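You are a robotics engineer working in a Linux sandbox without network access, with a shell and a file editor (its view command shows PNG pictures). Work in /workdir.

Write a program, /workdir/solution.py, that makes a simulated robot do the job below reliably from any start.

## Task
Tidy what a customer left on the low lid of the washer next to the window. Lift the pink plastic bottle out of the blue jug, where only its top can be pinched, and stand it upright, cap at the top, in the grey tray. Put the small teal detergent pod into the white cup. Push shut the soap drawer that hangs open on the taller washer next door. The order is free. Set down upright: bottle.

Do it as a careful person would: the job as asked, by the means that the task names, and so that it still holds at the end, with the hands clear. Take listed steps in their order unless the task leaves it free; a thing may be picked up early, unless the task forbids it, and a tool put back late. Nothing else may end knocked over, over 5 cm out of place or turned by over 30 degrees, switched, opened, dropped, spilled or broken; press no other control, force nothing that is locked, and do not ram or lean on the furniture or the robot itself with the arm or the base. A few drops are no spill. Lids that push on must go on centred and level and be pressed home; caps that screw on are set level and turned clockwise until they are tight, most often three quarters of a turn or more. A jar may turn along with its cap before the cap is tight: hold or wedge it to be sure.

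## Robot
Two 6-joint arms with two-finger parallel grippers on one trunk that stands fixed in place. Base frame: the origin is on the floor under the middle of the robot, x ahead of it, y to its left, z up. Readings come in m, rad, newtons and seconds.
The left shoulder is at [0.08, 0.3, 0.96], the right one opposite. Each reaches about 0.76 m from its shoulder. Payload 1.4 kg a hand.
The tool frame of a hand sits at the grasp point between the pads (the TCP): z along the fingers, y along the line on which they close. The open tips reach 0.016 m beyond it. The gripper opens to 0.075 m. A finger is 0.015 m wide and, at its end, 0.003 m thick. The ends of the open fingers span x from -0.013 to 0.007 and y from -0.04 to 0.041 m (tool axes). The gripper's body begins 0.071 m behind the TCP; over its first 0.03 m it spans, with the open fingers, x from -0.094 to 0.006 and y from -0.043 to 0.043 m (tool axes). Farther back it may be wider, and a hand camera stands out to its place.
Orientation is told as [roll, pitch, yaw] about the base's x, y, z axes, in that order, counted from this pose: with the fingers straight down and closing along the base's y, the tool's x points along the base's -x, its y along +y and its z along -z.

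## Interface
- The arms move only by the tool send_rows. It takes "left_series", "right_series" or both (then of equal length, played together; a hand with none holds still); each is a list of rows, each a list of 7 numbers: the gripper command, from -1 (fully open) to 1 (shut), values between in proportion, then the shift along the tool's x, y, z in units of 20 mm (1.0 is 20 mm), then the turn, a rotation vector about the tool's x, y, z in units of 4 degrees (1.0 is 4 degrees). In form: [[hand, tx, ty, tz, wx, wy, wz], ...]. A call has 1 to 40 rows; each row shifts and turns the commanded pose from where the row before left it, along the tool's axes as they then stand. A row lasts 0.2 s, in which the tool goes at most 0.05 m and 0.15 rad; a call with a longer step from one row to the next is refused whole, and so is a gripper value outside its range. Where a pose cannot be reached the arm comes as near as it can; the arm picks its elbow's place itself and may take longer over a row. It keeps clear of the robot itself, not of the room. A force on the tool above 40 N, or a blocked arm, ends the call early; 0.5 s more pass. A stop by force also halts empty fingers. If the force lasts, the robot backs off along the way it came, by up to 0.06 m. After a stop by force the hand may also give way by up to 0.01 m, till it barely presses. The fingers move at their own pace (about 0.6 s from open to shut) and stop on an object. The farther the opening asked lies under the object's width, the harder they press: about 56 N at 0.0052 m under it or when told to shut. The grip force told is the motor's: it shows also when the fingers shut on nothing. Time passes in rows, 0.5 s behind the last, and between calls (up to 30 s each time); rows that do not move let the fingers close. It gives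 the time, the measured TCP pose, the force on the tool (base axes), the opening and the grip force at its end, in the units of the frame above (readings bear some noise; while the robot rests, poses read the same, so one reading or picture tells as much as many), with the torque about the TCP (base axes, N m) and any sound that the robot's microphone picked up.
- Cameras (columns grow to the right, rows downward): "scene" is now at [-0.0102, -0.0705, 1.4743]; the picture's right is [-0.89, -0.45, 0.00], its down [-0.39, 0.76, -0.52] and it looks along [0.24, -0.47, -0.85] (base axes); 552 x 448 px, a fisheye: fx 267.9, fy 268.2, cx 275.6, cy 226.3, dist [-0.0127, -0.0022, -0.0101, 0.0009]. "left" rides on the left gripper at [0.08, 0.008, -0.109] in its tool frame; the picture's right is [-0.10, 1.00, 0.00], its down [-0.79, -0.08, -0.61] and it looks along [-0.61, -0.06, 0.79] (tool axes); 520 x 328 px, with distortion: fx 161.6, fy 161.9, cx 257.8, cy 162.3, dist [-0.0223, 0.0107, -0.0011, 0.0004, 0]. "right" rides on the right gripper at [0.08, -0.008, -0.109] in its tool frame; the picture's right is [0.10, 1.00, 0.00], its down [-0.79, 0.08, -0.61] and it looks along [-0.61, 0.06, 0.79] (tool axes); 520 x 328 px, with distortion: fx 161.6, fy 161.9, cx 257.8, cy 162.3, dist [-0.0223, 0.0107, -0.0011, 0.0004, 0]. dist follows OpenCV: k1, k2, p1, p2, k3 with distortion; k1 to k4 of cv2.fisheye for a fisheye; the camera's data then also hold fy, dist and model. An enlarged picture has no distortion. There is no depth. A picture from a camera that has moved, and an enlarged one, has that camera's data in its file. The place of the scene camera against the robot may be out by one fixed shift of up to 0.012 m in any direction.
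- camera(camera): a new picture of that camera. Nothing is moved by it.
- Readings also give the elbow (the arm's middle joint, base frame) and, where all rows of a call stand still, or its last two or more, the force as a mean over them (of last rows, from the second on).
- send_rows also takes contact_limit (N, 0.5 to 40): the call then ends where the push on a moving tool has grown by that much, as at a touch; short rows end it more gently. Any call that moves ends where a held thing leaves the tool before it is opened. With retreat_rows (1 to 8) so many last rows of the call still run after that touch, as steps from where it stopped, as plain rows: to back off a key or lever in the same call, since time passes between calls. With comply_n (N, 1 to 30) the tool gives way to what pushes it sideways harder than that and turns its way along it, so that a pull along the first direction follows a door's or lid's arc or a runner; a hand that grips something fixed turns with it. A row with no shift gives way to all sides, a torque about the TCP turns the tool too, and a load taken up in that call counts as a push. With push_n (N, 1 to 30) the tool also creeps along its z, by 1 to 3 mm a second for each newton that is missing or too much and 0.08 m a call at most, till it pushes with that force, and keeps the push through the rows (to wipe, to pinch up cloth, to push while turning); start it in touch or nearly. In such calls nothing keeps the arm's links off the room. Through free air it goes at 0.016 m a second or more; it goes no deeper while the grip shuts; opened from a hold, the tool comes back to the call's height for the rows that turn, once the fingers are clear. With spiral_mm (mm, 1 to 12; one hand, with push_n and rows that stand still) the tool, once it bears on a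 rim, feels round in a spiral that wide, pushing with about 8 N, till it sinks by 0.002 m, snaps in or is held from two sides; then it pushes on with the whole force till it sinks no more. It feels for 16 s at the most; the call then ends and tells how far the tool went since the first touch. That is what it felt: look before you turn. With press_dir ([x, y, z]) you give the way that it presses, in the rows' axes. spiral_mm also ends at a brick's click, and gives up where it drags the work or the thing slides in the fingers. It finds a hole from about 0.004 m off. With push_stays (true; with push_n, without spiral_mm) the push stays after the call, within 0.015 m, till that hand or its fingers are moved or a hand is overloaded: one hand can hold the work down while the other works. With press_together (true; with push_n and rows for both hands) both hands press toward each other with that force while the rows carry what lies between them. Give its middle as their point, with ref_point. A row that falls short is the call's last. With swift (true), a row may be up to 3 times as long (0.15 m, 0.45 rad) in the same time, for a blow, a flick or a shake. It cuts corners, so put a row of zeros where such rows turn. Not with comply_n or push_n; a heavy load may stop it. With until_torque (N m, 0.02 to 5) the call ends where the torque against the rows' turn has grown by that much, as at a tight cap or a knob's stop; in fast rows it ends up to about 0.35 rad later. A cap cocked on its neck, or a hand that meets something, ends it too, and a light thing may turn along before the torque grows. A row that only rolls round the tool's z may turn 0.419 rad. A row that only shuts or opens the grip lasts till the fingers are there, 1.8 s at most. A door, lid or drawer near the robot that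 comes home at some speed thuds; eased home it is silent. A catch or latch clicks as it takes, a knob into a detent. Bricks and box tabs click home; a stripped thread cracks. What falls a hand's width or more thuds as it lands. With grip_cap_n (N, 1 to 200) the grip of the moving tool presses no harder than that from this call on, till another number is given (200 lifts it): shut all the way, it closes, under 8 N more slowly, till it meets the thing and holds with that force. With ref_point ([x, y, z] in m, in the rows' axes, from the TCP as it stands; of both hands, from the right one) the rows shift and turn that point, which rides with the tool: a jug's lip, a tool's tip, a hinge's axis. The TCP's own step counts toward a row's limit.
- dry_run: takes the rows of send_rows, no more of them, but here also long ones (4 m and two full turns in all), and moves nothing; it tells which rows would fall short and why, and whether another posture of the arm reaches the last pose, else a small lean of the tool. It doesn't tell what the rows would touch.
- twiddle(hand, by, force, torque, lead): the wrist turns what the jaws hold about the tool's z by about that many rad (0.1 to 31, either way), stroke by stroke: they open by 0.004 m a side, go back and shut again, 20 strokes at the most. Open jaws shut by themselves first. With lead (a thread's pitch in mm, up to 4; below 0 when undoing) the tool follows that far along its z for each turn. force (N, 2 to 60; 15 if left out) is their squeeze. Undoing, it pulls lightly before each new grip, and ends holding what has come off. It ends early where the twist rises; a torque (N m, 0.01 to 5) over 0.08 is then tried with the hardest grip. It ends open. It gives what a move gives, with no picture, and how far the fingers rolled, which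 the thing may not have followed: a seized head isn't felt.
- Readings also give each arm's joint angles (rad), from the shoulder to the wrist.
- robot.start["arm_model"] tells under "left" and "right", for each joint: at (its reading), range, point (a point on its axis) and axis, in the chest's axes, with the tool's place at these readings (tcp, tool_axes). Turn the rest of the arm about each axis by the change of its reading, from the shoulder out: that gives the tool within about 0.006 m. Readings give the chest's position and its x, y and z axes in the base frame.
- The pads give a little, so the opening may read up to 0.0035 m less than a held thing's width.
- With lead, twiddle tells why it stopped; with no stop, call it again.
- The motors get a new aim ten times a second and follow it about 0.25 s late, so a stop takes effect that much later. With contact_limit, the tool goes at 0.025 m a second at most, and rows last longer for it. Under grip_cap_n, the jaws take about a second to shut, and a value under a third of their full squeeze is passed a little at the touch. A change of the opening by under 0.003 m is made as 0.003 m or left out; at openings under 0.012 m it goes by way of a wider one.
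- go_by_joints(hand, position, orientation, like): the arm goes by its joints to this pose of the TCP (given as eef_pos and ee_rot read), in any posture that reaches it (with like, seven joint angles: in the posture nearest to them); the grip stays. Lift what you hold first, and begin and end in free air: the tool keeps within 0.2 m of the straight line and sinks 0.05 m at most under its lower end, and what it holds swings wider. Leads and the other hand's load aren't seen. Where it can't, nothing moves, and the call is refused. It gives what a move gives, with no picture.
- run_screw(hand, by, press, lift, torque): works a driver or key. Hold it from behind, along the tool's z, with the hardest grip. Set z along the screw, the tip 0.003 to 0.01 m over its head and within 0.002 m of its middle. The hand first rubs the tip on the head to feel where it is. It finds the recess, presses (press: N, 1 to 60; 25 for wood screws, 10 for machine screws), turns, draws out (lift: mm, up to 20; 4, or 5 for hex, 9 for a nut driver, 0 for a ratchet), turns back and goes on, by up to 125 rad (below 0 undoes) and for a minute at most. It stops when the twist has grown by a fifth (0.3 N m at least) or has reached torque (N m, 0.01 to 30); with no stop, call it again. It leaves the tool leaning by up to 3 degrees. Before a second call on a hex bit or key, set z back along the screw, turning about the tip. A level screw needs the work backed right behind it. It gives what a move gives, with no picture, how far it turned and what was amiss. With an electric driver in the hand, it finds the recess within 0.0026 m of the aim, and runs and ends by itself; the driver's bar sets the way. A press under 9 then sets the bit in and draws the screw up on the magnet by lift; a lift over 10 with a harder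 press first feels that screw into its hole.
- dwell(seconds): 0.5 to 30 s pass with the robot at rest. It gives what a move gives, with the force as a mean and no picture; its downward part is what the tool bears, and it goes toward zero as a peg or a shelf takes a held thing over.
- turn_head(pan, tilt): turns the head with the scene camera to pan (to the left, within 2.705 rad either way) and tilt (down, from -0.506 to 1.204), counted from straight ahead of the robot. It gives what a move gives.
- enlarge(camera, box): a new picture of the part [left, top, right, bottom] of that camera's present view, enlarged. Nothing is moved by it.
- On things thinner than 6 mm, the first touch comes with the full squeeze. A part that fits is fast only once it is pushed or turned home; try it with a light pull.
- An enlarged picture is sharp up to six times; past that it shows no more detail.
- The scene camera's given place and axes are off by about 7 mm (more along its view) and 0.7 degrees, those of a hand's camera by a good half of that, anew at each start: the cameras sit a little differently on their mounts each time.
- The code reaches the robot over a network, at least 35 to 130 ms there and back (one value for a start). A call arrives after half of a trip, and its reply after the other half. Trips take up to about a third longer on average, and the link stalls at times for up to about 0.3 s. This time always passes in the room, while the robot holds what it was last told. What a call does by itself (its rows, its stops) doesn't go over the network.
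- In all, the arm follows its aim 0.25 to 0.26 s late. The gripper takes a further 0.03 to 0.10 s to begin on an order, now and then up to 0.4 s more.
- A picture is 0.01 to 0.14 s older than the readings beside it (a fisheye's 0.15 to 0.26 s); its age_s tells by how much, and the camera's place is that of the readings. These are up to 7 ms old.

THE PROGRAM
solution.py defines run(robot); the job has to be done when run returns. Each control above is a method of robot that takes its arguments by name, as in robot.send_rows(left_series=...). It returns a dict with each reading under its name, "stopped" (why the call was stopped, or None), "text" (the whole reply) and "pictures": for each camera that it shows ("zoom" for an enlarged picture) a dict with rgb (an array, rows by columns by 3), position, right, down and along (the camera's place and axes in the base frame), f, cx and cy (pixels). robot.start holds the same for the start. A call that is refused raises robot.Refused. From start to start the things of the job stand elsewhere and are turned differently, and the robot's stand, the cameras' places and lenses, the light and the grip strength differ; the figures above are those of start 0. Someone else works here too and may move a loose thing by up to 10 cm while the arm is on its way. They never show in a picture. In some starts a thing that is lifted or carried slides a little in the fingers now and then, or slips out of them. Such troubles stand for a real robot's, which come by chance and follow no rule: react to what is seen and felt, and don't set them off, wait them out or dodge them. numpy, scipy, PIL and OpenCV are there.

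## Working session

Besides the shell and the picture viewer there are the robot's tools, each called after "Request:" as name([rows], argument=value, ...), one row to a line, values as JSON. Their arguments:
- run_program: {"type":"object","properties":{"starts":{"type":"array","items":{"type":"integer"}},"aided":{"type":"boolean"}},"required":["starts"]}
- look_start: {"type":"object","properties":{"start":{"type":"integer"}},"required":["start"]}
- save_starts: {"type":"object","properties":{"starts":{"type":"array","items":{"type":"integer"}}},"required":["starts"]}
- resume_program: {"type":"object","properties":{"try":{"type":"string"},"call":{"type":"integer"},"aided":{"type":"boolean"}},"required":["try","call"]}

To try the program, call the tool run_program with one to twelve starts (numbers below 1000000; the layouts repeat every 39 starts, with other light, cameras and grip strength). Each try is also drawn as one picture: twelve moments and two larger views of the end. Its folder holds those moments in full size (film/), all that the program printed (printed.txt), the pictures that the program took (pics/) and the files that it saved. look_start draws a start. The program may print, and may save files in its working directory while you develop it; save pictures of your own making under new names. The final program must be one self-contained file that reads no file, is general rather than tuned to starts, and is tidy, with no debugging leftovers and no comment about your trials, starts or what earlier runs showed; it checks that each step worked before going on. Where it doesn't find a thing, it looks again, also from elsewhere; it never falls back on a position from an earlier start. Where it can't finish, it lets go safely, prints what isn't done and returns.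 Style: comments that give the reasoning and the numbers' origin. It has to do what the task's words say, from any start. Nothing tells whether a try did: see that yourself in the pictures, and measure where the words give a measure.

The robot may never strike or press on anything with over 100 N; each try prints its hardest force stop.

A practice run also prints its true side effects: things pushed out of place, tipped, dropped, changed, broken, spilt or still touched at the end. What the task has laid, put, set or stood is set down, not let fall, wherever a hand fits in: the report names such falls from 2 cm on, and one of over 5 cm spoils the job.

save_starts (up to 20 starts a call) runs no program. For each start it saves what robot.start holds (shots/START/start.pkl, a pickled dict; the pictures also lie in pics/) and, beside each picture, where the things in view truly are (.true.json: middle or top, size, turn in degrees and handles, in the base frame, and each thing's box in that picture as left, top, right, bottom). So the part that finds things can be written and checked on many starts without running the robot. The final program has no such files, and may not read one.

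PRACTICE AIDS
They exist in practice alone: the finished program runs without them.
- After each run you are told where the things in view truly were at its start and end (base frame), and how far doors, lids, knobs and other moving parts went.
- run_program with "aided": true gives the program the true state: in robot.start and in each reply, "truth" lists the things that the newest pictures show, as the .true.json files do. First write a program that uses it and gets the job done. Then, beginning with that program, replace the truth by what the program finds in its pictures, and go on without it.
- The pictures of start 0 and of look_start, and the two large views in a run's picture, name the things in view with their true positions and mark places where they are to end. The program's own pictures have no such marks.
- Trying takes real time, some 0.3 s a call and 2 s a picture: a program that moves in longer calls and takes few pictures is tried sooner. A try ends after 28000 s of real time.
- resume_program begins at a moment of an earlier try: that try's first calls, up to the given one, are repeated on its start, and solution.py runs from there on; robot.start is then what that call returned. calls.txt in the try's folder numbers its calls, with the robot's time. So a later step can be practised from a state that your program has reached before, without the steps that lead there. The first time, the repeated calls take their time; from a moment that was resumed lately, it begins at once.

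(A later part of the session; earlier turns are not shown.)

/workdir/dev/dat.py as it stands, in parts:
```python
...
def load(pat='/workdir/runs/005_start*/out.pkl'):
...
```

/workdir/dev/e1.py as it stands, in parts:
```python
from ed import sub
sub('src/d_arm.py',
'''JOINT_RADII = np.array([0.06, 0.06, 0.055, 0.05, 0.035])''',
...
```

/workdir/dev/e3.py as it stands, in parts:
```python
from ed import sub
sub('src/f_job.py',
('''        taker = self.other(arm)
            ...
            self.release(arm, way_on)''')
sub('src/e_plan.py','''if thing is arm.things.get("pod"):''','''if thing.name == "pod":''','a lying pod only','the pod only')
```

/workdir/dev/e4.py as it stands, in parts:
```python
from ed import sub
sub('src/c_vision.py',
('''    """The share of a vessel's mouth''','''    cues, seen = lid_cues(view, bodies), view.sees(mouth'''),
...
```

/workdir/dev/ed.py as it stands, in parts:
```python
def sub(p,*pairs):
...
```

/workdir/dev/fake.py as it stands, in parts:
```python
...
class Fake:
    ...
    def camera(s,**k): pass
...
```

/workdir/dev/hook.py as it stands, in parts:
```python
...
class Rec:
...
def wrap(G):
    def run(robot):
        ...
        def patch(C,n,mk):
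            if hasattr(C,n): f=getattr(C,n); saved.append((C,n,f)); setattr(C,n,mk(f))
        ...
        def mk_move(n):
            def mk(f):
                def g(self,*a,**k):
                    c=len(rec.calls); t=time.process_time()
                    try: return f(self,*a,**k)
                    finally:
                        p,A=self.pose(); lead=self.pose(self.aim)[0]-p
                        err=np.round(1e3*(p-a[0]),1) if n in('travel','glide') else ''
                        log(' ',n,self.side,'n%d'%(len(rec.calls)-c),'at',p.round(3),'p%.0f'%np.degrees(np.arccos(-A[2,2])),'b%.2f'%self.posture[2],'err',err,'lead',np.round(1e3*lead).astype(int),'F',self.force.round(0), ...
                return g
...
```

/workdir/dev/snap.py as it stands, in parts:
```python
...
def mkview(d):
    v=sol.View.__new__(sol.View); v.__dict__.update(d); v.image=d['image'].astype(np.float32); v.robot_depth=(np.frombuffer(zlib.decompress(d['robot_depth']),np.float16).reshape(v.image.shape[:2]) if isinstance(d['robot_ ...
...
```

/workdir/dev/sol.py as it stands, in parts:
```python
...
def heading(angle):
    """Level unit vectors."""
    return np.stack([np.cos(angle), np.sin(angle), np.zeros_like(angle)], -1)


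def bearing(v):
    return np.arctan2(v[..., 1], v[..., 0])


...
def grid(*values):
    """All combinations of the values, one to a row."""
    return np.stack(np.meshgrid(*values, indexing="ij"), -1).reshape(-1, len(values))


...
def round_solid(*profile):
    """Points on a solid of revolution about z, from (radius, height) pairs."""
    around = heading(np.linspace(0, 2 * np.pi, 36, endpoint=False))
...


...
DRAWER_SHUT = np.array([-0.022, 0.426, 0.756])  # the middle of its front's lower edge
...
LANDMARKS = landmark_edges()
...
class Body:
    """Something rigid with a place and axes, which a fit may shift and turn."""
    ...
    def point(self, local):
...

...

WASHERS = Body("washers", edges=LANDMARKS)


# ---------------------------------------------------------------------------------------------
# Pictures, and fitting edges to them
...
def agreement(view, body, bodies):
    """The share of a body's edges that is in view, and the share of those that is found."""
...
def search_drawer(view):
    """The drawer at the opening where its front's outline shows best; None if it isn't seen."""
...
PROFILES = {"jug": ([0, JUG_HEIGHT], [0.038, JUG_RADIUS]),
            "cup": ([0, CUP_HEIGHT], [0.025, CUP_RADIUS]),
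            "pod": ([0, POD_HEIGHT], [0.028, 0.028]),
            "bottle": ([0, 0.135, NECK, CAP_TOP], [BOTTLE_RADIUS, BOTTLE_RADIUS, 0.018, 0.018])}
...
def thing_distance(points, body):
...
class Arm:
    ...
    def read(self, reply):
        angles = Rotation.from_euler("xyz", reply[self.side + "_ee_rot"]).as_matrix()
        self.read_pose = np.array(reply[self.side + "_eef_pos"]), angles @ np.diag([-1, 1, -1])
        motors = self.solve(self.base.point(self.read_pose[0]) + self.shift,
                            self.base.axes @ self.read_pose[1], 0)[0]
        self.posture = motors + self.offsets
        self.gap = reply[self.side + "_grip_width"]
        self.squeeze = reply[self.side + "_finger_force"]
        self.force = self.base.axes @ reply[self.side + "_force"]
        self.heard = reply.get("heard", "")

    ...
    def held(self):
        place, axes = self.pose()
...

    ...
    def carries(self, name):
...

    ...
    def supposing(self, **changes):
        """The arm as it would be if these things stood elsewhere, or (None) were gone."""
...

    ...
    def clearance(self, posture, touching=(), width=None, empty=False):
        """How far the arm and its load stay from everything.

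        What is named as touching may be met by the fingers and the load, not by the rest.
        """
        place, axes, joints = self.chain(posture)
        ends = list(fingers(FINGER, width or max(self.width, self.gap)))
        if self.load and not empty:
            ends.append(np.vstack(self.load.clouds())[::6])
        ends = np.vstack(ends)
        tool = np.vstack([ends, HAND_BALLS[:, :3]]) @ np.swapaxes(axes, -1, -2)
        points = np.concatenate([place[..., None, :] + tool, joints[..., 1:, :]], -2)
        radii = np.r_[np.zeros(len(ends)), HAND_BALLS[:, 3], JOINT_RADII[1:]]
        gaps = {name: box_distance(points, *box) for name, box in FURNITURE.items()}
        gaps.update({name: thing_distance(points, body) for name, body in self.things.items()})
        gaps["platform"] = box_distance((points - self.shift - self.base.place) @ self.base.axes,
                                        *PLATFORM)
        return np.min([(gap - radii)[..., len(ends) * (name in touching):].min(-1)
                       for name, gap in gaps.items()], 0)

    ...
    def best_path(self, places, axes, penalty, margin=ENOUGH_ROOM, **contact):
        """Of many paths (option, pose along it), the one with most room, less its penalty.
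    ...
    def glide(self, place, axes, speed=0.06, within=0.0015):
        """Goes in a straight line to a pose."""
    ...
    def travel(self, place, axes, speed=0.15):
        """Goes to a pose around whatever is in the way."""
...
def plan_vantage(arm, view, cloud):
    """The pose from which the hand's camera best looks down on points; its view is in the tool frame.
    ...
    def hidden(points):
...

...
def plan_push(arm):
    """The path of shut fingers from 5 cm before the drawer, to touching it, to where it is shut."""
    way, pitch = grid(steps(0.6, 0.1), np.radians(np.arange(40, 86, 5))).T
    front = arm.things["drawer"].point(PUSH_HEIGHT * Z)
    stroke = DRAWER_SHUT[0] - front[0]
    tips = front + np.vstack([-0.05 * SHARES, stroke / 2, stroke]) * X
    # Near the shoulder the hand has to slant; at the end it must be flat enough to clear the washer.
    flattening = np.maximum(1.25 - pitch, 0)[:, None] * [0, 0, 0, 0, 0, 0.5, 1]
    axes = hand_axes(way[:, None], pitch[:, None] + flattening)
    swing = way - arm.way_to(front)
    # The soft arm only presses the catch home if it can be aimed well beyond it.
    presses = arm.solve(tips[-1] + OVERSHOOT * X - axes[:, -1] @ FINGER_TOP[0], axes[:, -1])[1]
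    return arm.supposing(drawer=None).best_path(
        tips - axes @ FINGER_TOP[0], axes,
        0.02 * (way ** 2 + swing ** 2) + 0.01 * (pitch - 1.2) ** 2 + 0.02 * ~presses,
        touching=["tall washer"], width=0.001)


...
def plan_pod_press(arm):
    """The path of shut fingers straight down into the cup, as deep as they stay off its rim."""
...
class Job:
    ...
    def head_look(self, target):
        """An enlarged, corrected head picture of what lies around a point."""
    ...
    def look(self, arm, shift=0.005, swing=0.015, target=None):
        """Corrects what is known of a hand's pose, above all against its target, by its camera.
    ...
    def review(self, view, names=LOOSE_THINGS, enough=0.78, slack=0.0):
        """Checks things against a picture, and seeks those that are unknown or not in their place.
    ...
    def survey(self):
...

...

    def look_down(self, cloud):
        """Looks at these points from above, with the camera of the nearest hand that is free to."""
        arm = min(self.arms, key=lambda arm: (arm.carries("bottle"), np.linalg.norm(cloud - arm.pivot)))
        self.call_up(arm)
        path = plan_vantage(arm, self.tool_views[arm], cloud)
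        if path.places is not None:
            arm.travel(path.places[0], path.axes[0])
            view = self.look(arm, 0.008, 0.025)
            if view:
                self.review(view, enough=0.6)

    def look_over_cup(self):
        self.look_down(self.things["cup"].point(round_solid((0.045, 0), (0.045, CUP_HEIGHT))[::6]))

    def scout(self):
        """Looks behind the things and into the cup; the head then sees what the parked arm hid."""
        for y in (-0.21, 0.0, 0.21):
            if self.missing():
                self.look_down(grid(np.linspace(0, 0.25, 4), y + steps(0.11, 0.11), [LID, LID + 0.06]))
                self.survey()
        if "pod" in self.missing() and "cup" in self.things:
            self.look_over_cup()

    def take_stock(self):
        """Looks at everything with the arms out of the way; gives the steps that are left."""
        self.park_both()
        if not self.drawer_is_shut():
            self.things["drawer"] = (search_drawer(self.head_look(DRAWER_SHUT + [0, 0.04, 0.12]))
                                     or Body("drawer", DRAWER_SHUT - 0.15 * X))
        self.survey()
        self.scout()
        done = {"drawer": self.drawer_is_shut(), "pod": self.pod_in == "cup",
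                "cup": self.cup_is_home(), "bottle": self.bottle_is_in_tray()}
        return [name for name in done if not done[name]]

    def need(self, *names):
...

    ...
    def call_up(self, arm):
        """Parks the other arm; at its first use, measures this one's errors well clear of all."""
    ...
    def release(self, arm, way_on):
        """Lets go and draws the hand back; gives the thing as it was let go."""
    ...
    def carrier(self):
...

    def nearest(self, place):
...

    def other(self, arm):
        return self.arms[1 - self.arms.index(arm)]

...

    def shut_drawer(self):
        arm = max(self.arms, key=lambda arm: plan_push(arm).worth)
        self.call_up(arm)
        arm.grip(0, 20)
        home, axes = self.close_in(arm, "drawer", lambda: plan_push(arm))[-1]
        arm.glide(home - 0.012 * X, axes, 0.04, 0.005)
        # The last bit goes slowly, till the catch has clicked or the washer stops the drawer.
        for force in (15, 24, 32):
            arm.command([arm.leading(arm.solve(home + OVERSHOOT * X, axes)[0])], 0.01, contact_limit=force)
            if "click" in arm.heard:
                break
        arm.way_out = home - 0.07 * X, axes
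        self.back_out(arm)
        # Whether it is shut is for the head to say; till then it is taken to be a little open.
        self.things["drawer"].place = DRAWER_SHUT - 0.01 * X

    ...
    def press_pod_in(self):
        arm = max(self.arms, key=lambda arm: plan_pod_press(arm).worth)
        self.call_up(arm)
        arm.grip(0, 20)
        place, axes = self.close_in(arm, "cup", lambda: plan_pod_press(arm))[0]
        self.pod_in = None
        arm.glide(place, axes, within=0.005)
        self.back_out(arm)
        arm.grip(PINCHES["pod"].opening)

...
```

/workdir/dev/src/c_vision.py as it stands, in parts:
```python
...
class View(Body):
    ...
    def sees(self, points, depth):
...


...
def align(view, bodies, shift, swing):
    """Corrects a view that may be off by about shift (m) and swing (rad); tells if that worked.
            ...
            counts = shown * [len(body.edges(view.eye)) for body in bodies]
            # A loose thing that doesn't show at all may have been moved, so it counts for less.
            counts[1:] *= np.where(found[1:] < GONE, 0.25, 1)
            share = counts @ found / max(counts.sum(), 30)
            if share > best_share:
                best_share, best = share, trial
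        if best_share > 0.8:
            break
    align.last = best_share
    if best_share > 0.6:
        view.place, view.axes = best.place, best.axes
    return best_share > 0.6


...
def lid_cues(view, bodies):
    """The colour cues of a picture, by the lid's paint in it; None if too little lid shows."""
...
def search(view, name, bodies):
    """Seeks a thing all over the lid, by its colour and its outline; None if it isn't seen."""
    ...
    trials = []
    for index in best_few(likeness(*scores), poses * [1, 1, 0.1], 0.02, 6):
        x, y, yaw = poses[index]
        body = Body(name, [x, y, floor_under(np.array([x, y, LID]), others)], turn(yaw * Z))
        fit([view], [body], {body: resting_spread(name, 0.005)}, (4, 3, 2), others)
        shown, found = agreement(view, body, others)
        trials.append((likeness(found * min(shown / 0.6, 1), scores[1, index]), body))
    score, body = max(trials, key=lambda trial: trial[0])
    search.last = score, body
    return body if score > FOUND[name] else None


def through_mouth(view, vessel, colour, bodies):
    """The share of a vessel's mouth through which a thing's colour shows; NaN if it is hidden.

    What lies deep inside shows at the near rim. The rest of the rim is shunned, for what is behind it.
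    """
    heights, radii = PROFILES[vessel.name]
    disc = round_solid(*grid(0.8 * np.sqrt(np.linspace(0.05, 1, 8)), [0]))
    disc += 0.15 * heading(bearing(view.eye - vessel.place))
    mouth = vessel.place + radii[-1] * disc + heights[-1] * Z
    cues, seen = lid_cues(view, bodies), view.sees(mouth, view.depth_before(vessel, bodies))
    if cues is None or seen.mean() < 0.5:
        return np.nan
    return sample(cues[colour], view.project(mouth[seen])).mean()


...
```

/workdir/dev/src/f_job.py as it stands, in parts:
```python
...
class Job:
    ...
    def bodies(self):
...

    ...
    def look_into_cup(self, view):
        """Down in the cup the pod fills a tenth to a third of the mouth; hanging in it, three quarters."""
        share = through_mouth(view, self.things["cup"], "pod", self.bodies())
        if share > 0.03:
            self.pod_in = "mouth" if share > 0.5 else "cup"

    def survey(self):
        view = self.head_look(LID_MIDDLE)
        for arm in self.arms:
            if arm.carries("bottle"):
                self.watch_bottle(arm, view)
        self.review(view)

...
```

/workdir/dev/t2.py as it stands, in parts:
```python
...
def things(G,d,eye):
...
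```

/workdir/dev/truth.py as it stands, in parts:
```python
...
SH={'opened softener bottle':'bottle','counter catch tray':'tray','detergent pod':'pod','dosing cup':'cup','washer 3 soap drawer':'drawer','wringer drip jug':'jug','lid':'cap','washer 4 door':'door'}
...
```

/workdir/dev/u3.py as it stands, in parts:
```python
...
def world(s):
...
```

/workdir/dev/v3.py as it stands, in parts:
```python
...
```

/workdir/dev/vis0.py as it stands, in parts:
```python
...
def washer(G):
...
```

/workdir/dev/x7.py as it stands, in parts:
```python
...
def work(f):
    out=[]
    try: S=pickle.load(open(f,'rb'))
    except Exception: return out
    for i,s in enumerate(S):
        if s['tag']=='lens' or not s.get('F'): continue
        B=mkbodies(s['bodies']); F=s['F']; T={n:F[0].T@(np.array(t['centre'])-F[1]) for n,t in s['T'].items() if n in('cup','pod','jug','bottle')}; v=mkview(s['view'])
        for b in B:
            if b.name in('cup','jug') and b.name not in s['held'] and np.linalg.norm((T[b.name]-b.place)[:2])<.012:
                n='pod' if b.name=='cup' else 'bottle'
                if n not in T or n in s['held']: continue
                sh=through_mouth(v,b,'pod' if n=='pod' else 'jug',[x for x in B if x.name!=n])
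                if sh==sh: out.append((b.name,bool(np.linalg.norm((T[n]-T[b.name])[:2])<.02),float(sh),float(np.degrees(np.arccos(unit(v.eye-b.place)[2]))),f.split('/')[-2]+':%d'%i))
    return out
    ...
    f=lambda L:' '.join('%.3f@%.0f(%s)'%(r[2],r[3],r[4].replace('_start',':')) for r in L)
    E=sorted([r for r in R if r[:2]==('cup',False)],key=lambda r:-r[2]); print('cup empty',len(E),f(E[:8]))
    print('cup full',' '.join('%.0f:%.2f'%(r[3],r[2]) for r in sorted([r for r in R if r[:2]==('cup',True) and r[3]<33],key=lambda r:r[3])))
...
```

```bash
cd /workdir/dev; cat > e5.py <<'EOF'
from ed import sub
sub('src/c_vision.py',
('''def through_mouth''','''    cues, seen = lid_cues(view, bodies), view.sees(mouth'''),
'''def through_mouth(view, vessel, colour, bodies, nearer=0.0):
    """The share of a vessel's mouth through which a thing's colour shows; NaN if it is hidden.

    A disc of 0.7 of the mouth's radius counts, in its middle or so many radii nearer to the camera.
    """
    heights, radii = PROFILES[vessel.name]
    disc = round_solid(*grid(0.7 * np.sqrt(np.linspace(0.1, 1, 5)), [0]))
    disc += nearer * heading(bearing(view.eye - vessel.place))
    mouth = vessel.place + radii[-1] * disc + heights[-1] * Z
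''')
sub('src/f_job.py',
('''        """Down in the cup the pod''','''    def survey'''),
'''        """Deep in the cup the pod shows at the near rim; hanging in the mouth, it fills most of that."""
        middle, rim = (through_mouth(view, self.things["cup"], "pod", self.bodies(), nearer)
                       for nearer in (0, 0.3))
        if rim > 0.015:
            self.pod_in = "mouth" if middle > 0.55 else "cup"

''')
sub('x7.py',"[x for x in B if x.name!=n])","[x for x in B if x.name!=n],float(sys.argv[1])*(n=='pod'))","f(E[:8])","f([r for r in E if r[3]<65][:6])")
EOF
python e5.py; python build.py; OMP_NUM_THREADS=1 python -W ignore x7.py 0.3; OMP_NUM_THREADS=1 python -W ignore x7.py 0 | sed -n 2p | cut -c1-200
```

```text
cup empty 605 0.000@52(013:0:6) 0.000@52(013:0:9) 0.000@52(013:0:13) 0.000@54(013:0:15) 0.000@51(013:11:0) 0.000@51(013:11:3)
cup full 7:0.28 9:0.25 10:0.25 11:0.28 12:0.28 12:0.26 12:0.31 12:0.56 13:0.27 13:0.31 13:0.23 13:0.18 14:0.32 14:0.18 14:0.35 15:0.42 15:0.20 15:0.24 16:0.23 16:0.28 17:0.19 17:0.19 17:0.24 17:0.18 17:0.23 17:0.23 17:0.22 17:0.17 18:0.36 18:0.18 18:0.25 18:0.26 18:0.29 18:0.20 18:0.21 18:0.38 18:0.16 19:0.34 19:0.23 19:0.25 19:0.21 19:0.20 19:0.15 20:0.29 20:0.15 20:0.30 20:0.29 21:0.14 21:0.11 21:0.10 22:0.10 22:0.12 23:0.10 26:0.22 26:0.04 26:0.04 26:0.06 26:0.04 26:0.03 26:0.03 29:0.00 30:0.00 30:0.00 31:0.00
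jug empty 266 0.010@46(018:93:33) 0.329@7(013:0:49) 0.543@45(020:119:40) 0.745@20(017:1:55) 0.940@24(020:145:46)
jug full 722 0.623@55(014:55:13) 0.541@52(019:93:11) 0.007@40(019:114:19) 0.004@46(013:2:18) 0.001@24(018:93:17) | any 0.998@93(019:104:6) 0.988@73(019:114:12) 0.986@79(018:102:13)
cup full 7:0.29 9:0.25 10:0.26 11:0.25 12:0.27 12:0.20 12:0.26 12:0.74 13:0.20 13:0.29 13:0.14 13:0.11 14:0.27 14:0.04 14:0.29 15:0.57 15:0.12 15:0.17 16:0.10 16:0.20 17:0.09 17:0.13 17:0.13 17:0.12 1
```

```bash
cd /workdir/dev; grep -H "through_mouth pod 0.[4-9]" ../runs/01[3-9]*/log.txt | cut -c1-100; python -W ignore v3.py 014 | cut -c1-50
```

```text
../runs/013_start0/log.txt: 93  160.6    through_mouth pod 0.75 slant 52
../runs/018_start93/log.txt:192  293.6    through_mouth pod 0.76 slant 12
014_start39 pod-cup [  0.  -3. -19.] 158 / 159 gap
014_start40 pod-cup [  0.  -2. -20.] 134 / 135 gap
014_start46 pod-cup [ -3.   0. -20.] 136 / 137 gap
014_start51 pod-cup [ -2.  -1. -21.] 160 / 161 gap
014_start53 pod-cup [ 89.  -9. -34.] 112 / 113 gap
014_start55 pod-cup [  3.  -5. -17.] 143 / 144 gap
014_start60 pod-cup [ -2.   0. -19.] 140 / 141 gap
014_start69 pod-cup [  4.  -2. -18.] 96 / 148 gap 
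014_start70 pod-cup [ -6.   1. -17.] 159 / 160 gap
014_start74 pod-cup [ -2.   0. -18.] 169 / 170 gap
```

```bash
cd /workdir/dev; grep -E "==|through_mouth pod 0.[1-9]|TRUTH" ../runs/018_start93/log.txt | tail -12 | cut -c1-70; cat > x8.py <<'EOF'
import pickle,numpy as np,sys
from truth import SH
for key in sys.argv[1:]:
    C=pickle.load(open('/workdir/runs/'+key+'/calls.pkl','rb'))['calls']; o=[]; last=np.zeros(3); T={}
    for i,(n,k,r) in enumerate(C):
        T.update({SH.get(t['name']):t for t in r.get('truth') or []})
        if 'pod' in T:
            p=np.subtract(T['pod']['centre'],T['cup']['centre'])-[0,0,.0425]
            if np.linalg.norm(p-last)>.006 and np.hypot(*p[:2])<.03: o.append('%d:%s'%(i+1,np.round(1e3*p).astype(int))); last=p
    print(key,' '.join(o))
EOF
python x8.py 018_start93 013_start0
```

```text
 63  108.5 == look_down
 66  115.2 == look_down
 70  121.2 == move_bottle
 98  158.9 == stand
129  205.5 == put_pod_in_cup
139  223.8 == put_pod_in_cup
189  286.3 == look_down
192  293.6    through_mouth pod 0.76 slant 12
195  300.9 == put_pod_in_cup
195  300.9 == press_pod_in
218  327.9 == look_down
221  334.5    through_mouth pod 0.22 slant 13
018_start93 59:[-21   9  58] 60:[-18   5  32] 170:[-18   8  60] 171:[-19   3  44] 174:[-11   0  18] 176:[-7 -2 24] 181:[-4  2 14] 185:[ 1 -1 -1] 201:[  0   3 -62]
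013_start0 72:[-1 12 66] 76:[-2  7 30] 78:[-1  2 20] 85:[ 0 -3  1]
```

```bash
cd /workdir/dev; sed -i 's/if middle > 0.55/if middle > 0.45/' src/f_job.py; grep -A3 FAULT ../runs/020_start130/log.txt | cut -c1-150; cat > x9.py <<'EOF'
import glob,pickle,sys,numpy as np,sol
from sol import *
from snap import mkview,mkbodies
for f in sorted(glob.glob('/workdir/runs/019*/snaps.pkl')+glob.glob('/workdir/runs/017*/snaps.pkl')):
    S=pickle.load(open(f,'rb')); o=[]
    for i,s in enumerate(S[:7]):
        if s['tag']!='left': continue
        v=mkview(s['view']); d=search_drawer(v); t=Body('drawer',DRAWER_SHUT-.1*X)
        o.append('%d:%s(%.0f/%.0f)'%(i,d and '%.0f'%(1e3*(DRAWER_SHUT[0]-d.place[0])),*100*np.array(agreement(v,t,[]))))
    print(f.split('/')[-2],*o)
EOF
python build.py; python -W ignore x9.py
```

```text
132  201.7 FAULT slip bottle [0.124  0.1917 0.9386]
135  204.6    watch d [0. 0. 0.] [0. 0. 0.] tilt 2.2 true 0
135  204.6    search cup ok 0.65 [ 0.123 -0.251  0.905]
135  204.6 #28 head draw 98/70 open -1; tray 58/89 e[1 0 0]; cup 89/75 e[0 1 0]; bott 26/91 e[-5  0 30]; wash 34/90
017_start1 2:101(56/73) 4:101(96/86) 5:95(96/85) 6:100(94/86)
017_start43 2:None(0/0) 4:92(96/88) 5:94(95/87) 6:95(95/89)
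017_start47 2:None(0/0) 4:93(98/85) 5:94(95/79) 6:103(95/85)
017_start53 2:None(0/0) 4:99(91/86) 5:100(92/87) 6:99(94/85)
019_start104 2:None(0/0) 4:98(91/89) 5:99(94/85) 6:99(94/86)
019_start105 2:None(0/0) 4:95(96/81) 5:101(94/85) 6:98(95/87)
019_start106 2:None(0/0) 4:100(95/82) 5:97(95/80) 6:99(94/84)
019_start107 2:None(0/0) 4:97(95/80) 5:86(94/74) 6:95(94/87)
019_start110 2:None(0/0) 4:93(96/86) 5:94(95/83) 6:98(95/85)
019_start112 2:None(0/0) 4:93(96/87) 5:95(95/85) 6:96(95/73)
019_start114 2:None(0/0) 4:101(95/92) 5:100(94/92) 6:98(95/84)
019_start115 2:None(0/0) 4:100(95/87) 5:100(95/87) 6:99(94/91)
019_start116 2:None(0/0) 4:98(98/84) 5:100(95/74) 6:100(95/67)
019_start83 2:None(0/0) 4:95(96/86) 5:95(95/72) 6:96(95/83)
019_start93 2:None(0/0) 4:100(89/82) 5:100(92/82) 6:98(92/78)
```

```bash
cd /workdir/dev; cat > e6.py <<'EOF'
from ed import sub
sub('src/b_room.py','''WASHERS = Body("washers", edges=LANDMARKS)
''','''WASHERS = Body("washers", edges=LANDMARKS)
# Till the drawer is found, the arms keep clear of all that it could fill.
OPEN_DRAWER = Body("drawer", DRAWER_SHUT - 0.15 * X)
''')
sub('src/d_arm.py','''        gaps.update({name: thing_distance(points, body) for name, body in self.things.items()})''',
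'''        for name, body in {"drawer": OPEN_DRAWER, **self.things}.items():
            gaps[name] = thing_distance(points, body)''')
sub('src/e_plan.py','''arm.things["drawer"].point(PUSH''','''arm.things.get("drawer", OPEN_DRAWER).point(PUSH''',
'''    return arm.supposing(drawer=None).best_path(''','''    # The drawer gives way to the hand, so for the clearance it lies deep in the washer.
    return arm.supposing(drawer=Body("drawer", DRAWER_SHUT + 0.1 * X)).best_path(''')
sub('src/f_job.py',
('''    def look_down(self, cloud):''','''    def look_over_cup'''),
'''    def look_from(self, arm, plan):
        """Looks with a hand's camera from where the path that plan() gives begins."""
        self.call_up(arm)
        path = plan()
        if path.places is None:
            return None
        arm.travel(path.places[0], path.axes[0])
        return self.look(arm, 0.008, 0.025)

    def look_down(self, cloud):
        """Looks at these points from above, with the camera of the nearest hand that is free to."""
        arm = min(self.arms, key=lambda arm: (arm.carries("bottle"), np.linalg.norm(cloud - arm.pivot)))
        view = self.look_from(arm, lambda: plan_vantage(arm, self.tool_views[arm], cloud))
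        if view:
            self.review(view, enough=0.6)

    def seek_drawer(self, view):
        self.things.pop("drawer", None)
        drawer = view and search_drawer(view)
        if drawer:
            self.things["drawer"] = drawer

''',
'''        for y in (-0.21, 0.0, 0.21):''','''        if "drawer" not in self.things and not self.carrier():
            arm = self.nearest(DRAWER_SHUT)
            self.seek_drawer(self.look_from(arm, lambda: plan_push(arm)))
        for y in (-0.21, 0.0, 0.21):''',
('''            self.things["drawer"] = (search_drawer(self.head_look''','''        self.survey()
        self.scout()'''),
'''            self.seek_drawer(self.head_look(DRAWER_SHUT + [0, 0.04, 0.12]))
''',
'''    def shut_drawer(self):
''','''    def shut_drawer(self):
        self.need("drawer")
''')
EOF
python e6.py; cat > faults.py <<'EOF'
"""dev only: injects faults to exercise the recovery code"""
import numpy as np,os
def install(G,patch,rec,log):
    n=int(os.getcwd().split('start')[-1]); Job,Arm=G['Job'],G['Arm']; st={'n':0}; Z=G['Z']
    def mk(f):
        def g(self,view):
            st['n']+=1; f(self,None if st['n']==1 else view)
        return g
    patch(Job,'seek_drawer',mk)
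    if n==169:
        def mk(f):
            def g(self,arm,way_on):
                way_on=[(p+0.058*Z,a) for p,a in way_on]; arm.glide(*way_on[0]); log('FAULT drop',arm.held().place)
                b=self.release(arm,way_on); self.things[b.name]=G['Body'](b.name,[*b.place[:2],.909])
            return g
        patch(Job,'set_down',mk)
EOF
python build.py dev; sed -i "s/sol.search_drawer=lambda v:.*/sol.Job.seek_drawer=lambda s,v:s.things.update(drawer=Body('drawer',DRAWER_SHUT) if s.things['drawer'].place[0]>-0.04 else s.things['drawer'])/" fake.py; OMP_NUM_THREADS=1 python -W ignore fake.py 2 23 | cut -c1-170; python -W ignore - <<'EOF'
from sol import *
from u3 import world
o=[]
for n in range(39):
    th,arms=world(n); a=min(arms,key=lambda a:np.linalg.norm(DRAWER_SHUT-a.pivot)).supposing(drawer=None); o.append('%d%s:%.0f'%(n,a.side[0],1e3*plan_push(a).room))
print(*o)
EOF
```

```text
 2 123s  53 calls cpu  5 low 0.024 left close_in          tilt  3 podtilt 40; slant 9 h 0.25 roll -1.8; None; 
23 118s  53 calls cpu  4 low 0.029 right close_in bottle  tilt  0 podtilt 29; slant 23 h 0.28 roll -1.2; None; 
0r:26 1r:26 2l:9 3l:30 4l:23 5l:21 6l:23 7l:-inf 8l:29 9l:25 10l:26 11l:4 12l:19 13l:25 14l:5 15l:-inf 16r:26 17l:13 18l:24 19l:16 20l:-inf 21l:20 22l:30 23r:26 24r:26 25l:26 26l:-inf 27l:26 28l:29 29l:25 30l:25 31l:39 32l:29 33l:12 34l:25 35l:-inf 36l:26 37l:-inf 38l:25
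```

Request:
run_program(starts=[169,140,141], aided=true)

```text
start 169: the program ran to its end; ended at 470 s after 293 calls; force stops 0; side effects: softener tipped; softener was dropped, not set down; picture: runs/021_start169/film.png
truly, at the start (base frame, m): opened softener bottle middle [0.687, -0.116, 1.008], turned -90.0 degrees; counter catch tray middle [0.704, 0.079, 0.935], turned -23.0 degrees; detergent pod middle [0.6, -0.189, 0.914], turned -23.0 degrees; dosing cup middle [0.693, -0.394, 0.948], turned 34.0 degrees; washer 3 soap drawer middle [0.513, 0.281, 0.794], slid to 0.1 (shut 0.0, open 0.15); washer 3 stop key middle [0.564, 0.409, 0.934], slid to -0.0 (shut 0.0, open 0.003); washer 3 start key middle [0.564, 0.459, 0.934], slid to -0.0 (shut 0.0, open 0.003); washer 4 soap drawer middle [0.614, -0.408, 0.794], slid to 0.0 (shut 0.0, open 0.15); washer 3 rinse key middle [0.563, 0.584, 0.927], slid to -0.0 (shut 0.0, open 0.003); wringer drip jug middle [0.687, -0.116, 0.97], turned -90.0 degrees; washer 4 door middle [0.564, -0.138, 0.572], turned to 0.0 degrees (shut 0.0, open 92.0); lid middle [0.687, -0.116, 1.099], turned -90.0 degrees; washer 3 door middle [0.564, 0.552, 0.572], turned to 0.0 degrees (shut 0.0, open 112.0)
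truly, at the end (base frame, m): opened softener bottle middle [0.758, -0.407, 0.939], turned -155.0 degrees; counter catch tray middle [0.704, 0.079, 0.935], turned -23.0 degrees; dosing cup middle [0.675, -0.396, 0.948], turned 35.0 degrees; washer 3 soap drawer middle [0.613, 0.282, 0.794], slid to 0.0001 (shut 0.0, open 0.15); washer 3 start key middle [0.564, 0.459, 0.934], slid to -0.0 (shut 0.0, open 0.003); washer 3 stop key middle [0.564, 0.409, 0.934], slid to -0.0 (shut 0.0, open 0.003); washer 3 rinse key middle [0.563, 0.584, 0.927], slid to -0.0 (shut 0.0, open 0.003); washer 3 cold key middle [0.568, 0.618, 0.959], slid to -0.0 (shut 0.0, open 0.003); washer 3 quick key middle [0.563, 0.618, 0.927], slid to -0.0 (shut 0.0, open 0.003); washer 3 warm key middle [0.568, 0.652, 0.959], slid to -0.0 (shut 0.0, open 0.003); washer 3 gentle key middle [0.563, 0.652, 0.927], slid to -0.0 (shut 0.0, open 0.003); washer 3 hot key middle [0.568, 0.686, 0.959], slid to -0.0 (shut 0.0, open 0.003); washer 3 normal key middle [0.563, 0.686, 0.927], slid to -0.0 (shut 0.0, open 0.003); washer 4 soap drawer middle [0.614, -0.408, 0.794], slid to 0.0 (shut 0.0, open 0.15)
truly, parts that move: washer 3 soap drawer slides from 0 (shut) to 150 (open) mm: 100 at the start, -0 to 100 on the way, 0.1 at the end; washer 3 stop key slides from 0 (shut) to 3 (open) mm: -0 at the start, -0 to -0 on the way, -0 at the end; washer 3 start key slides from 0 (shut) to 3 (open) mm: -0 at the start, -0 to -0 on the way, -0 at the end; washer 4 soap drawer slides from 0 (shut) to 150 (open) mm: 0 at the start, 0 to 0 on the way, 0 at the end; washer 3 rinse key slides from 0 (shut) to 3 (open) mm: -0 at the start, -0 to -0 on the way, -0 at the end; washer 4 door turns from 0 (shut)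 to 92 (open) degrees: 0 at the start, 0 to 0 on the way, 0 at the end; washer 3 door turns from 0 (shut) to 112 (open) degrees: 0 at the start, 0 to 0 on the way, 0 at the end; washer 3 cold key slides from 0 (shut) to 3 (open) mm: -0 at the start, -0 to -0 on the way, -0 at the end
Looking again: the right arm doesn't reach.
Looking again: the right arm doesn't reach.
Looking again: the right arm doesn't reach.
Looking again: the right arm doesn't reach.
Looking again: the right arm doesn't reach.
Looking again: the right arm doesn't reach.
Not done: stand the bottle in the tray

start 140: the program ran to its end; ended at 224 s after 151 calls; force stops 0; side effects: none; picture: runs/021_start140/film.png
truly, at the start (base frame, m): opened softener bottle middle [0.394, -0.648, 1.008], turned -128.0 degrees; counter catch tray middle [0.535, -0.446, 0.935], turned 102.0 degrees; detergent pod middle [0.304, -0.687, 0.914], turned 132.0 degrees; dosing cup middle [0.27, -0.757, 0.948], turned -143.0 degrees; washer 3 soap drawer middle [0.589, -0.121, 0.794], slid to 0.1 (shut 0.0, open 0.15); washer 4 soap drawer middle [0.239, -0.724, 0.794], slid to 0.0 (shut 0.0, open 0.15); wringer drip jug middle [0.394, -0.648, 0.97], turned -128.0 degrees; lid middle [0.394, -0.648, 1.099], turned -128.0 degrees; washer 4 door middle [0.368, -0.482, 0.572], turned to 0.0 degrees (shut 0.0, open 92.0)
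truly, at the end (base frame, m): opened softener bottle middle [0.552, -0.444, 1.008], turned -99.0 degrees; counter catch tray middle [0.535, -0.446, 0.935], turned 102.0 degrees; dosing cup middle [0.267, -0.751, 0.948], turned -144.0 degrees; washer 3 soap drawer middle [0.667, -0.183, 0.794], slid to 0.0 (shut 0.0, open 0.15); wringer drip jug middle [0.393, -0.644, 0.97], turned -129.0 degrees; washer 4 soap drawer middle [0.239, -0.724, 0.794], slid to 0.0 (shut 0.0, open 0.15); lid middle [0.552, -0.444, 1.099], turned -99.0 degrees; washer 4 vault lock middle [0.47, -0.874, 0.967], turned to 0.0 degrees (shut 0.0, open 90.0)
truly, parts that move: washer 3 soap drawer slides from 0 (shut) to 150 (open) mm: 100 at the start, 0 to 100 on the way, 0 at the end; washer 4 soap drawer slides from 0 (shut) to 150 (open) mm: 0 at the start, 0 to 0 on the way, 0 at the end; washer 4 door turns from 0 (shut) to 92 (open) degrees: 0 at the start, 0 to 0 on the way, 0 at the end; washer 4 stop key slides from 0 (shut) to 3 (open) mm: -0 at the start, -0 to -0 on the way, -0 at the end; washer 4 start key slides from 0 (shut) to 3 (open) mm: -0 at the start, -0 to -0 on the way, -0 at the end; washer 4 rinse key slides from 0 (shut) to 3 (open) mm: -0 at the start, -0 to -0 on the way, -0 at the end; washer 4 cold key slides from 0 (shut) to 3 (open) mm: -0 at the start, -0 to -0 on the way, -0 at the end; washer 4 quick key slides from 0 (shut) to 3 (open) mm: -0 at the start, -0 to -0 on the way, -0 at the end
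All done.

start 141: the program ran to its end; ended at 223 s after 137 calls; force stops 0; side effects: none; picture: runs/021_start141/film.png
truly, at the start (base frame, m): opened softener bottle middle [0.469, -0.553, 1.008], turned -132.0 degrees; counter catch tray middle [0.573, -0.379, 0.935], turned 170.0 degrees; detergent pod middle [0.367, -0.541, 0.914], turned 50.0 degrees; dosing cup middle [0.322, -0.717, 0.948], turned -21.0 degrees; washer 3 soap drawer middle [0.607, -0.136, 0.794], slid to 0.1 (shut 0.0, open 0.15); washer 4 soap drawer middle [0.223, -0.718, 0.794], slid to 0.0 (shut 0.0, open 0.15); wringer drip jug middle [0.469, -0.552, 0.97], turned -132.0 degrees; washer 4 door middle [0.366, -0.483, 0.572], turned to 0.0 degrees (shut 0.0, open 92.0); lid middle [0.469, -0.553, 1.099], turned -132.0 degrees
truly, at the end (base frame, m): opened softener bottle middle [0.571, -0.393, 1.008], turned -111.0 degrees; counter catch tray middle [0.573, -0.379, 0.935], turned 170.0 degrees; detergent pod middle [0.324, -0.721, 0.931]; dosing cup middle [0.322, -0.717, 0.948], turned -21.0 degrees; washer 3 soap drawer middle [0.682, -0.203, 0.794], slid to 0.0 (shut 0.0, open 0.15); washer 4 soap drawer middle [0.223, -0.718, 0.794], slid to 0.0 (shut 0.0, open 0.15)
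truly, parts that move: washer 3 soap drawer slides from 0 (shut) to 150 (open) mm: 100 at the start, -0 to 100 on the way, 0 at the end; washer 4 soap drawer slides from 0 (shut) to 150 (open) mm: 0 at the start, 0 to 0 on the way, 0 at the end; washer 4 door turns from 0 (shut) to 92 (open) degrees: 0 at the start, 0 to 0 on the way, 0 at the end; washer 4 start key slides from 0 (shut) to 3 (open) mm: -0 at the start, -0 to -0 on the way, -0 at the end; washer 4 rinse key slides from 0 (shut) to 3 (open) mm: -0 at the start, -0 to -0 on the way, -0 at the end; washer 4 cold key slides from 0 (shut) to 3 (open) mm: -0 at the start, -0 to -0 on the way, -0 at the end; washer 4 quick key slides from 0 (shut) to 3 (open) mm: -0 at the start, -0 to -0 on the way, -0 at the end; washer 3 stop key slides from 0 (shut) to 3 (open) mm: -0 at the start, -0 to -0 on the way, -0 at the end
All done.
```

```bash
cd /workdir/dev; mv faults.py faults_off2.py; grep -A9 "== let_go" ../runs/021_start169/log.txt | sed 's/  */ /g' | cut -c1-150; for s in 169 140 141; do grep -m3 -E "search_drawer" ../runs/021_start$s/log.txt | cut -c1-90; done; grep -A14 "== let_go" ../runs/021_start169/log.txt | grep -o "#[0-9]* head" | head -1
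```

```text
265 406.0 == let_go
267 413.4 travel right n2 at [ 0.134 -0.15 1.151] p90 b1.07 err [-0.3 0.5 0.4] lead [ 3 -2 36] F [-12. -0. -6.] gap 0.0347 43.0
270 415.8 glide right n3 at [ 0.135 -0.15 1.149] p90 b1.07 err [0.3 0.3 0.4] lead [ 1 -2 29] F [-1. -1. -3.] gap 0.0347 43.1
270 415.8 FAULT drop [ 0.1309 -0.1496 0.9634]
271 416.8 text: heard: thud
271 416.8 grip right n1 at [ 0.137 -0.15 1.163] p92 b1.07 err lead [-1 -1 15] F [ 0. -1. -2.] gap 0.0595 0.1
272 416.8 TRUTH bottle [-18. -7. -2.] 90
272 416.8 TRUTH cup [-6. -2. 0.] 0
273 419.7 glide right n2 at [ 0.103 -0.149 1.151] p90 b1.26 err [0.3 1.2 1.6] lead [-3 -2 3] F [ 4. -1. -1.] gap 0.0595 0.0
274 421.9 glide right n1 at [ 0.042 -0.149 1.148] p89 b1.56 err [-2.6 0.6 -2.1] lead [-1 -2 4] F [ 6. -0. 2.] gap 0.0595 0.0
 14   33.0    search_drawer ('open 98.4', (0.9625, np.float32(0.67071396)))
 34   77.8    search_drawer ('open -0.7', (1.0, np.float32(0.8779812)))
 15   30.1    search_drawer ('open 92.5', (0.9875, np.float32(0.804052)))
 38   90.3    search_drawer ('open -1.2', (1.0, np.float32(0.88159335)))
 15   32.9    search_drawer ('open 89.0', (0.975, np.float32(0.8266141)))
 41   96.7    search_drawer ('open -0.6', (1.0, np.float32(0.8138604)))
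```

```bash
cd /workdir/dev; grep -A60 "FAULT drop" ../runs/021_start169/log.txt | grep "search bottle" | cut -c1-80 | head -8; cat > e7.py <<'EOF'
from ed import sub
sub('src/c_vision.py','    align.last = best_share\n','','    search.last = score, body\n','')
sub('src/d_arm.py','''        self.force = self.base.axes @ reply[self.side + "_force"]
''','')
sub('hook.py',"self.force.round(0)","np.round(rec.last[self.side+'_force'])")
sub('src/f_job.py','''            arm = self.nearest(DRAWER_SHUT)
''','''            arm = self.fittest(plan_push)
''','max(self.arms, key=lambda arm: plan_push(arm).worth)','self.fittest(plan_push)','max(self.arms, key=lambda arm: plan_pod_press(arm).worth)','self.fittest(plan_pod_press)',
'''    def other(self, arm):''','''    def fittest(self, plan):
        return max(self.arms, key=lambda arm: plan(arm).worth)

    def other(self, arm):''')
EOF
python e7.py; python build.py; python -W ignore - <<'EOF'
from sol import *
from u3 import world
o=[]
for n in (7,15,20,26,35,37):
    th,arms=world(n); o.append('%d:%s'%(n,[round(1e3*max(plan_push(a.supposing(drawer=None)).room,-1)) for a in arms]))
print(*o)
EOF
awk 'length>100' sol.py | wc -l; python -m pyflakes sol.py 2>&1 | head -3; which flake8 ruff black pylint
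```

```text
279  429.0    search bottle NONE 0.17 [ 0.178 -0.207  0.905]
282  436.6    search bottle NONE 0.21 [ 0.15  -0.245  0.905]
283  436.6    search bottle NONE 0.19 [ 0.161 -0.195  0.905]
285  443.5    search bottle NONE 0.12 [0.203 0.156 0.905]
286  443.5    search bottle NONE 0.18 [ 0.171 -0.198  0.905]
291  460.8    search bottle NONE 0.14 [0.028 0.092 0.905]
292  460.8    search bottle NONE 0.22 [ 0.181 -0.206  0.905]
7:[-1000, -1000] 15:[-1000, -1000] 20:[-1000, -1000] 26:[-1000, -1000] 35:[-1000, -1000] 37:[-1000, -1000]
55
python3.13: No module named pyflakeswhich: no flake8 in (/usr/local/sbin:/usr/local/bin:/usr/sbin:/usr/bin:/sbin:/bin)
which: no ruff in (/usr/local/sbin:/usr/local/bin:/usr/sbin:/usr/bin:/sbin:/bin)
which: no black in (/usr/local/sbin:/usr/local/bin:/usr/sbin:/usr/bin:/sbin:/bin)
which: no pylint in (/usr/local/sbin:/usr/local/bin:/usr/sbin:/usr/bin:/sbin:/bin)
```

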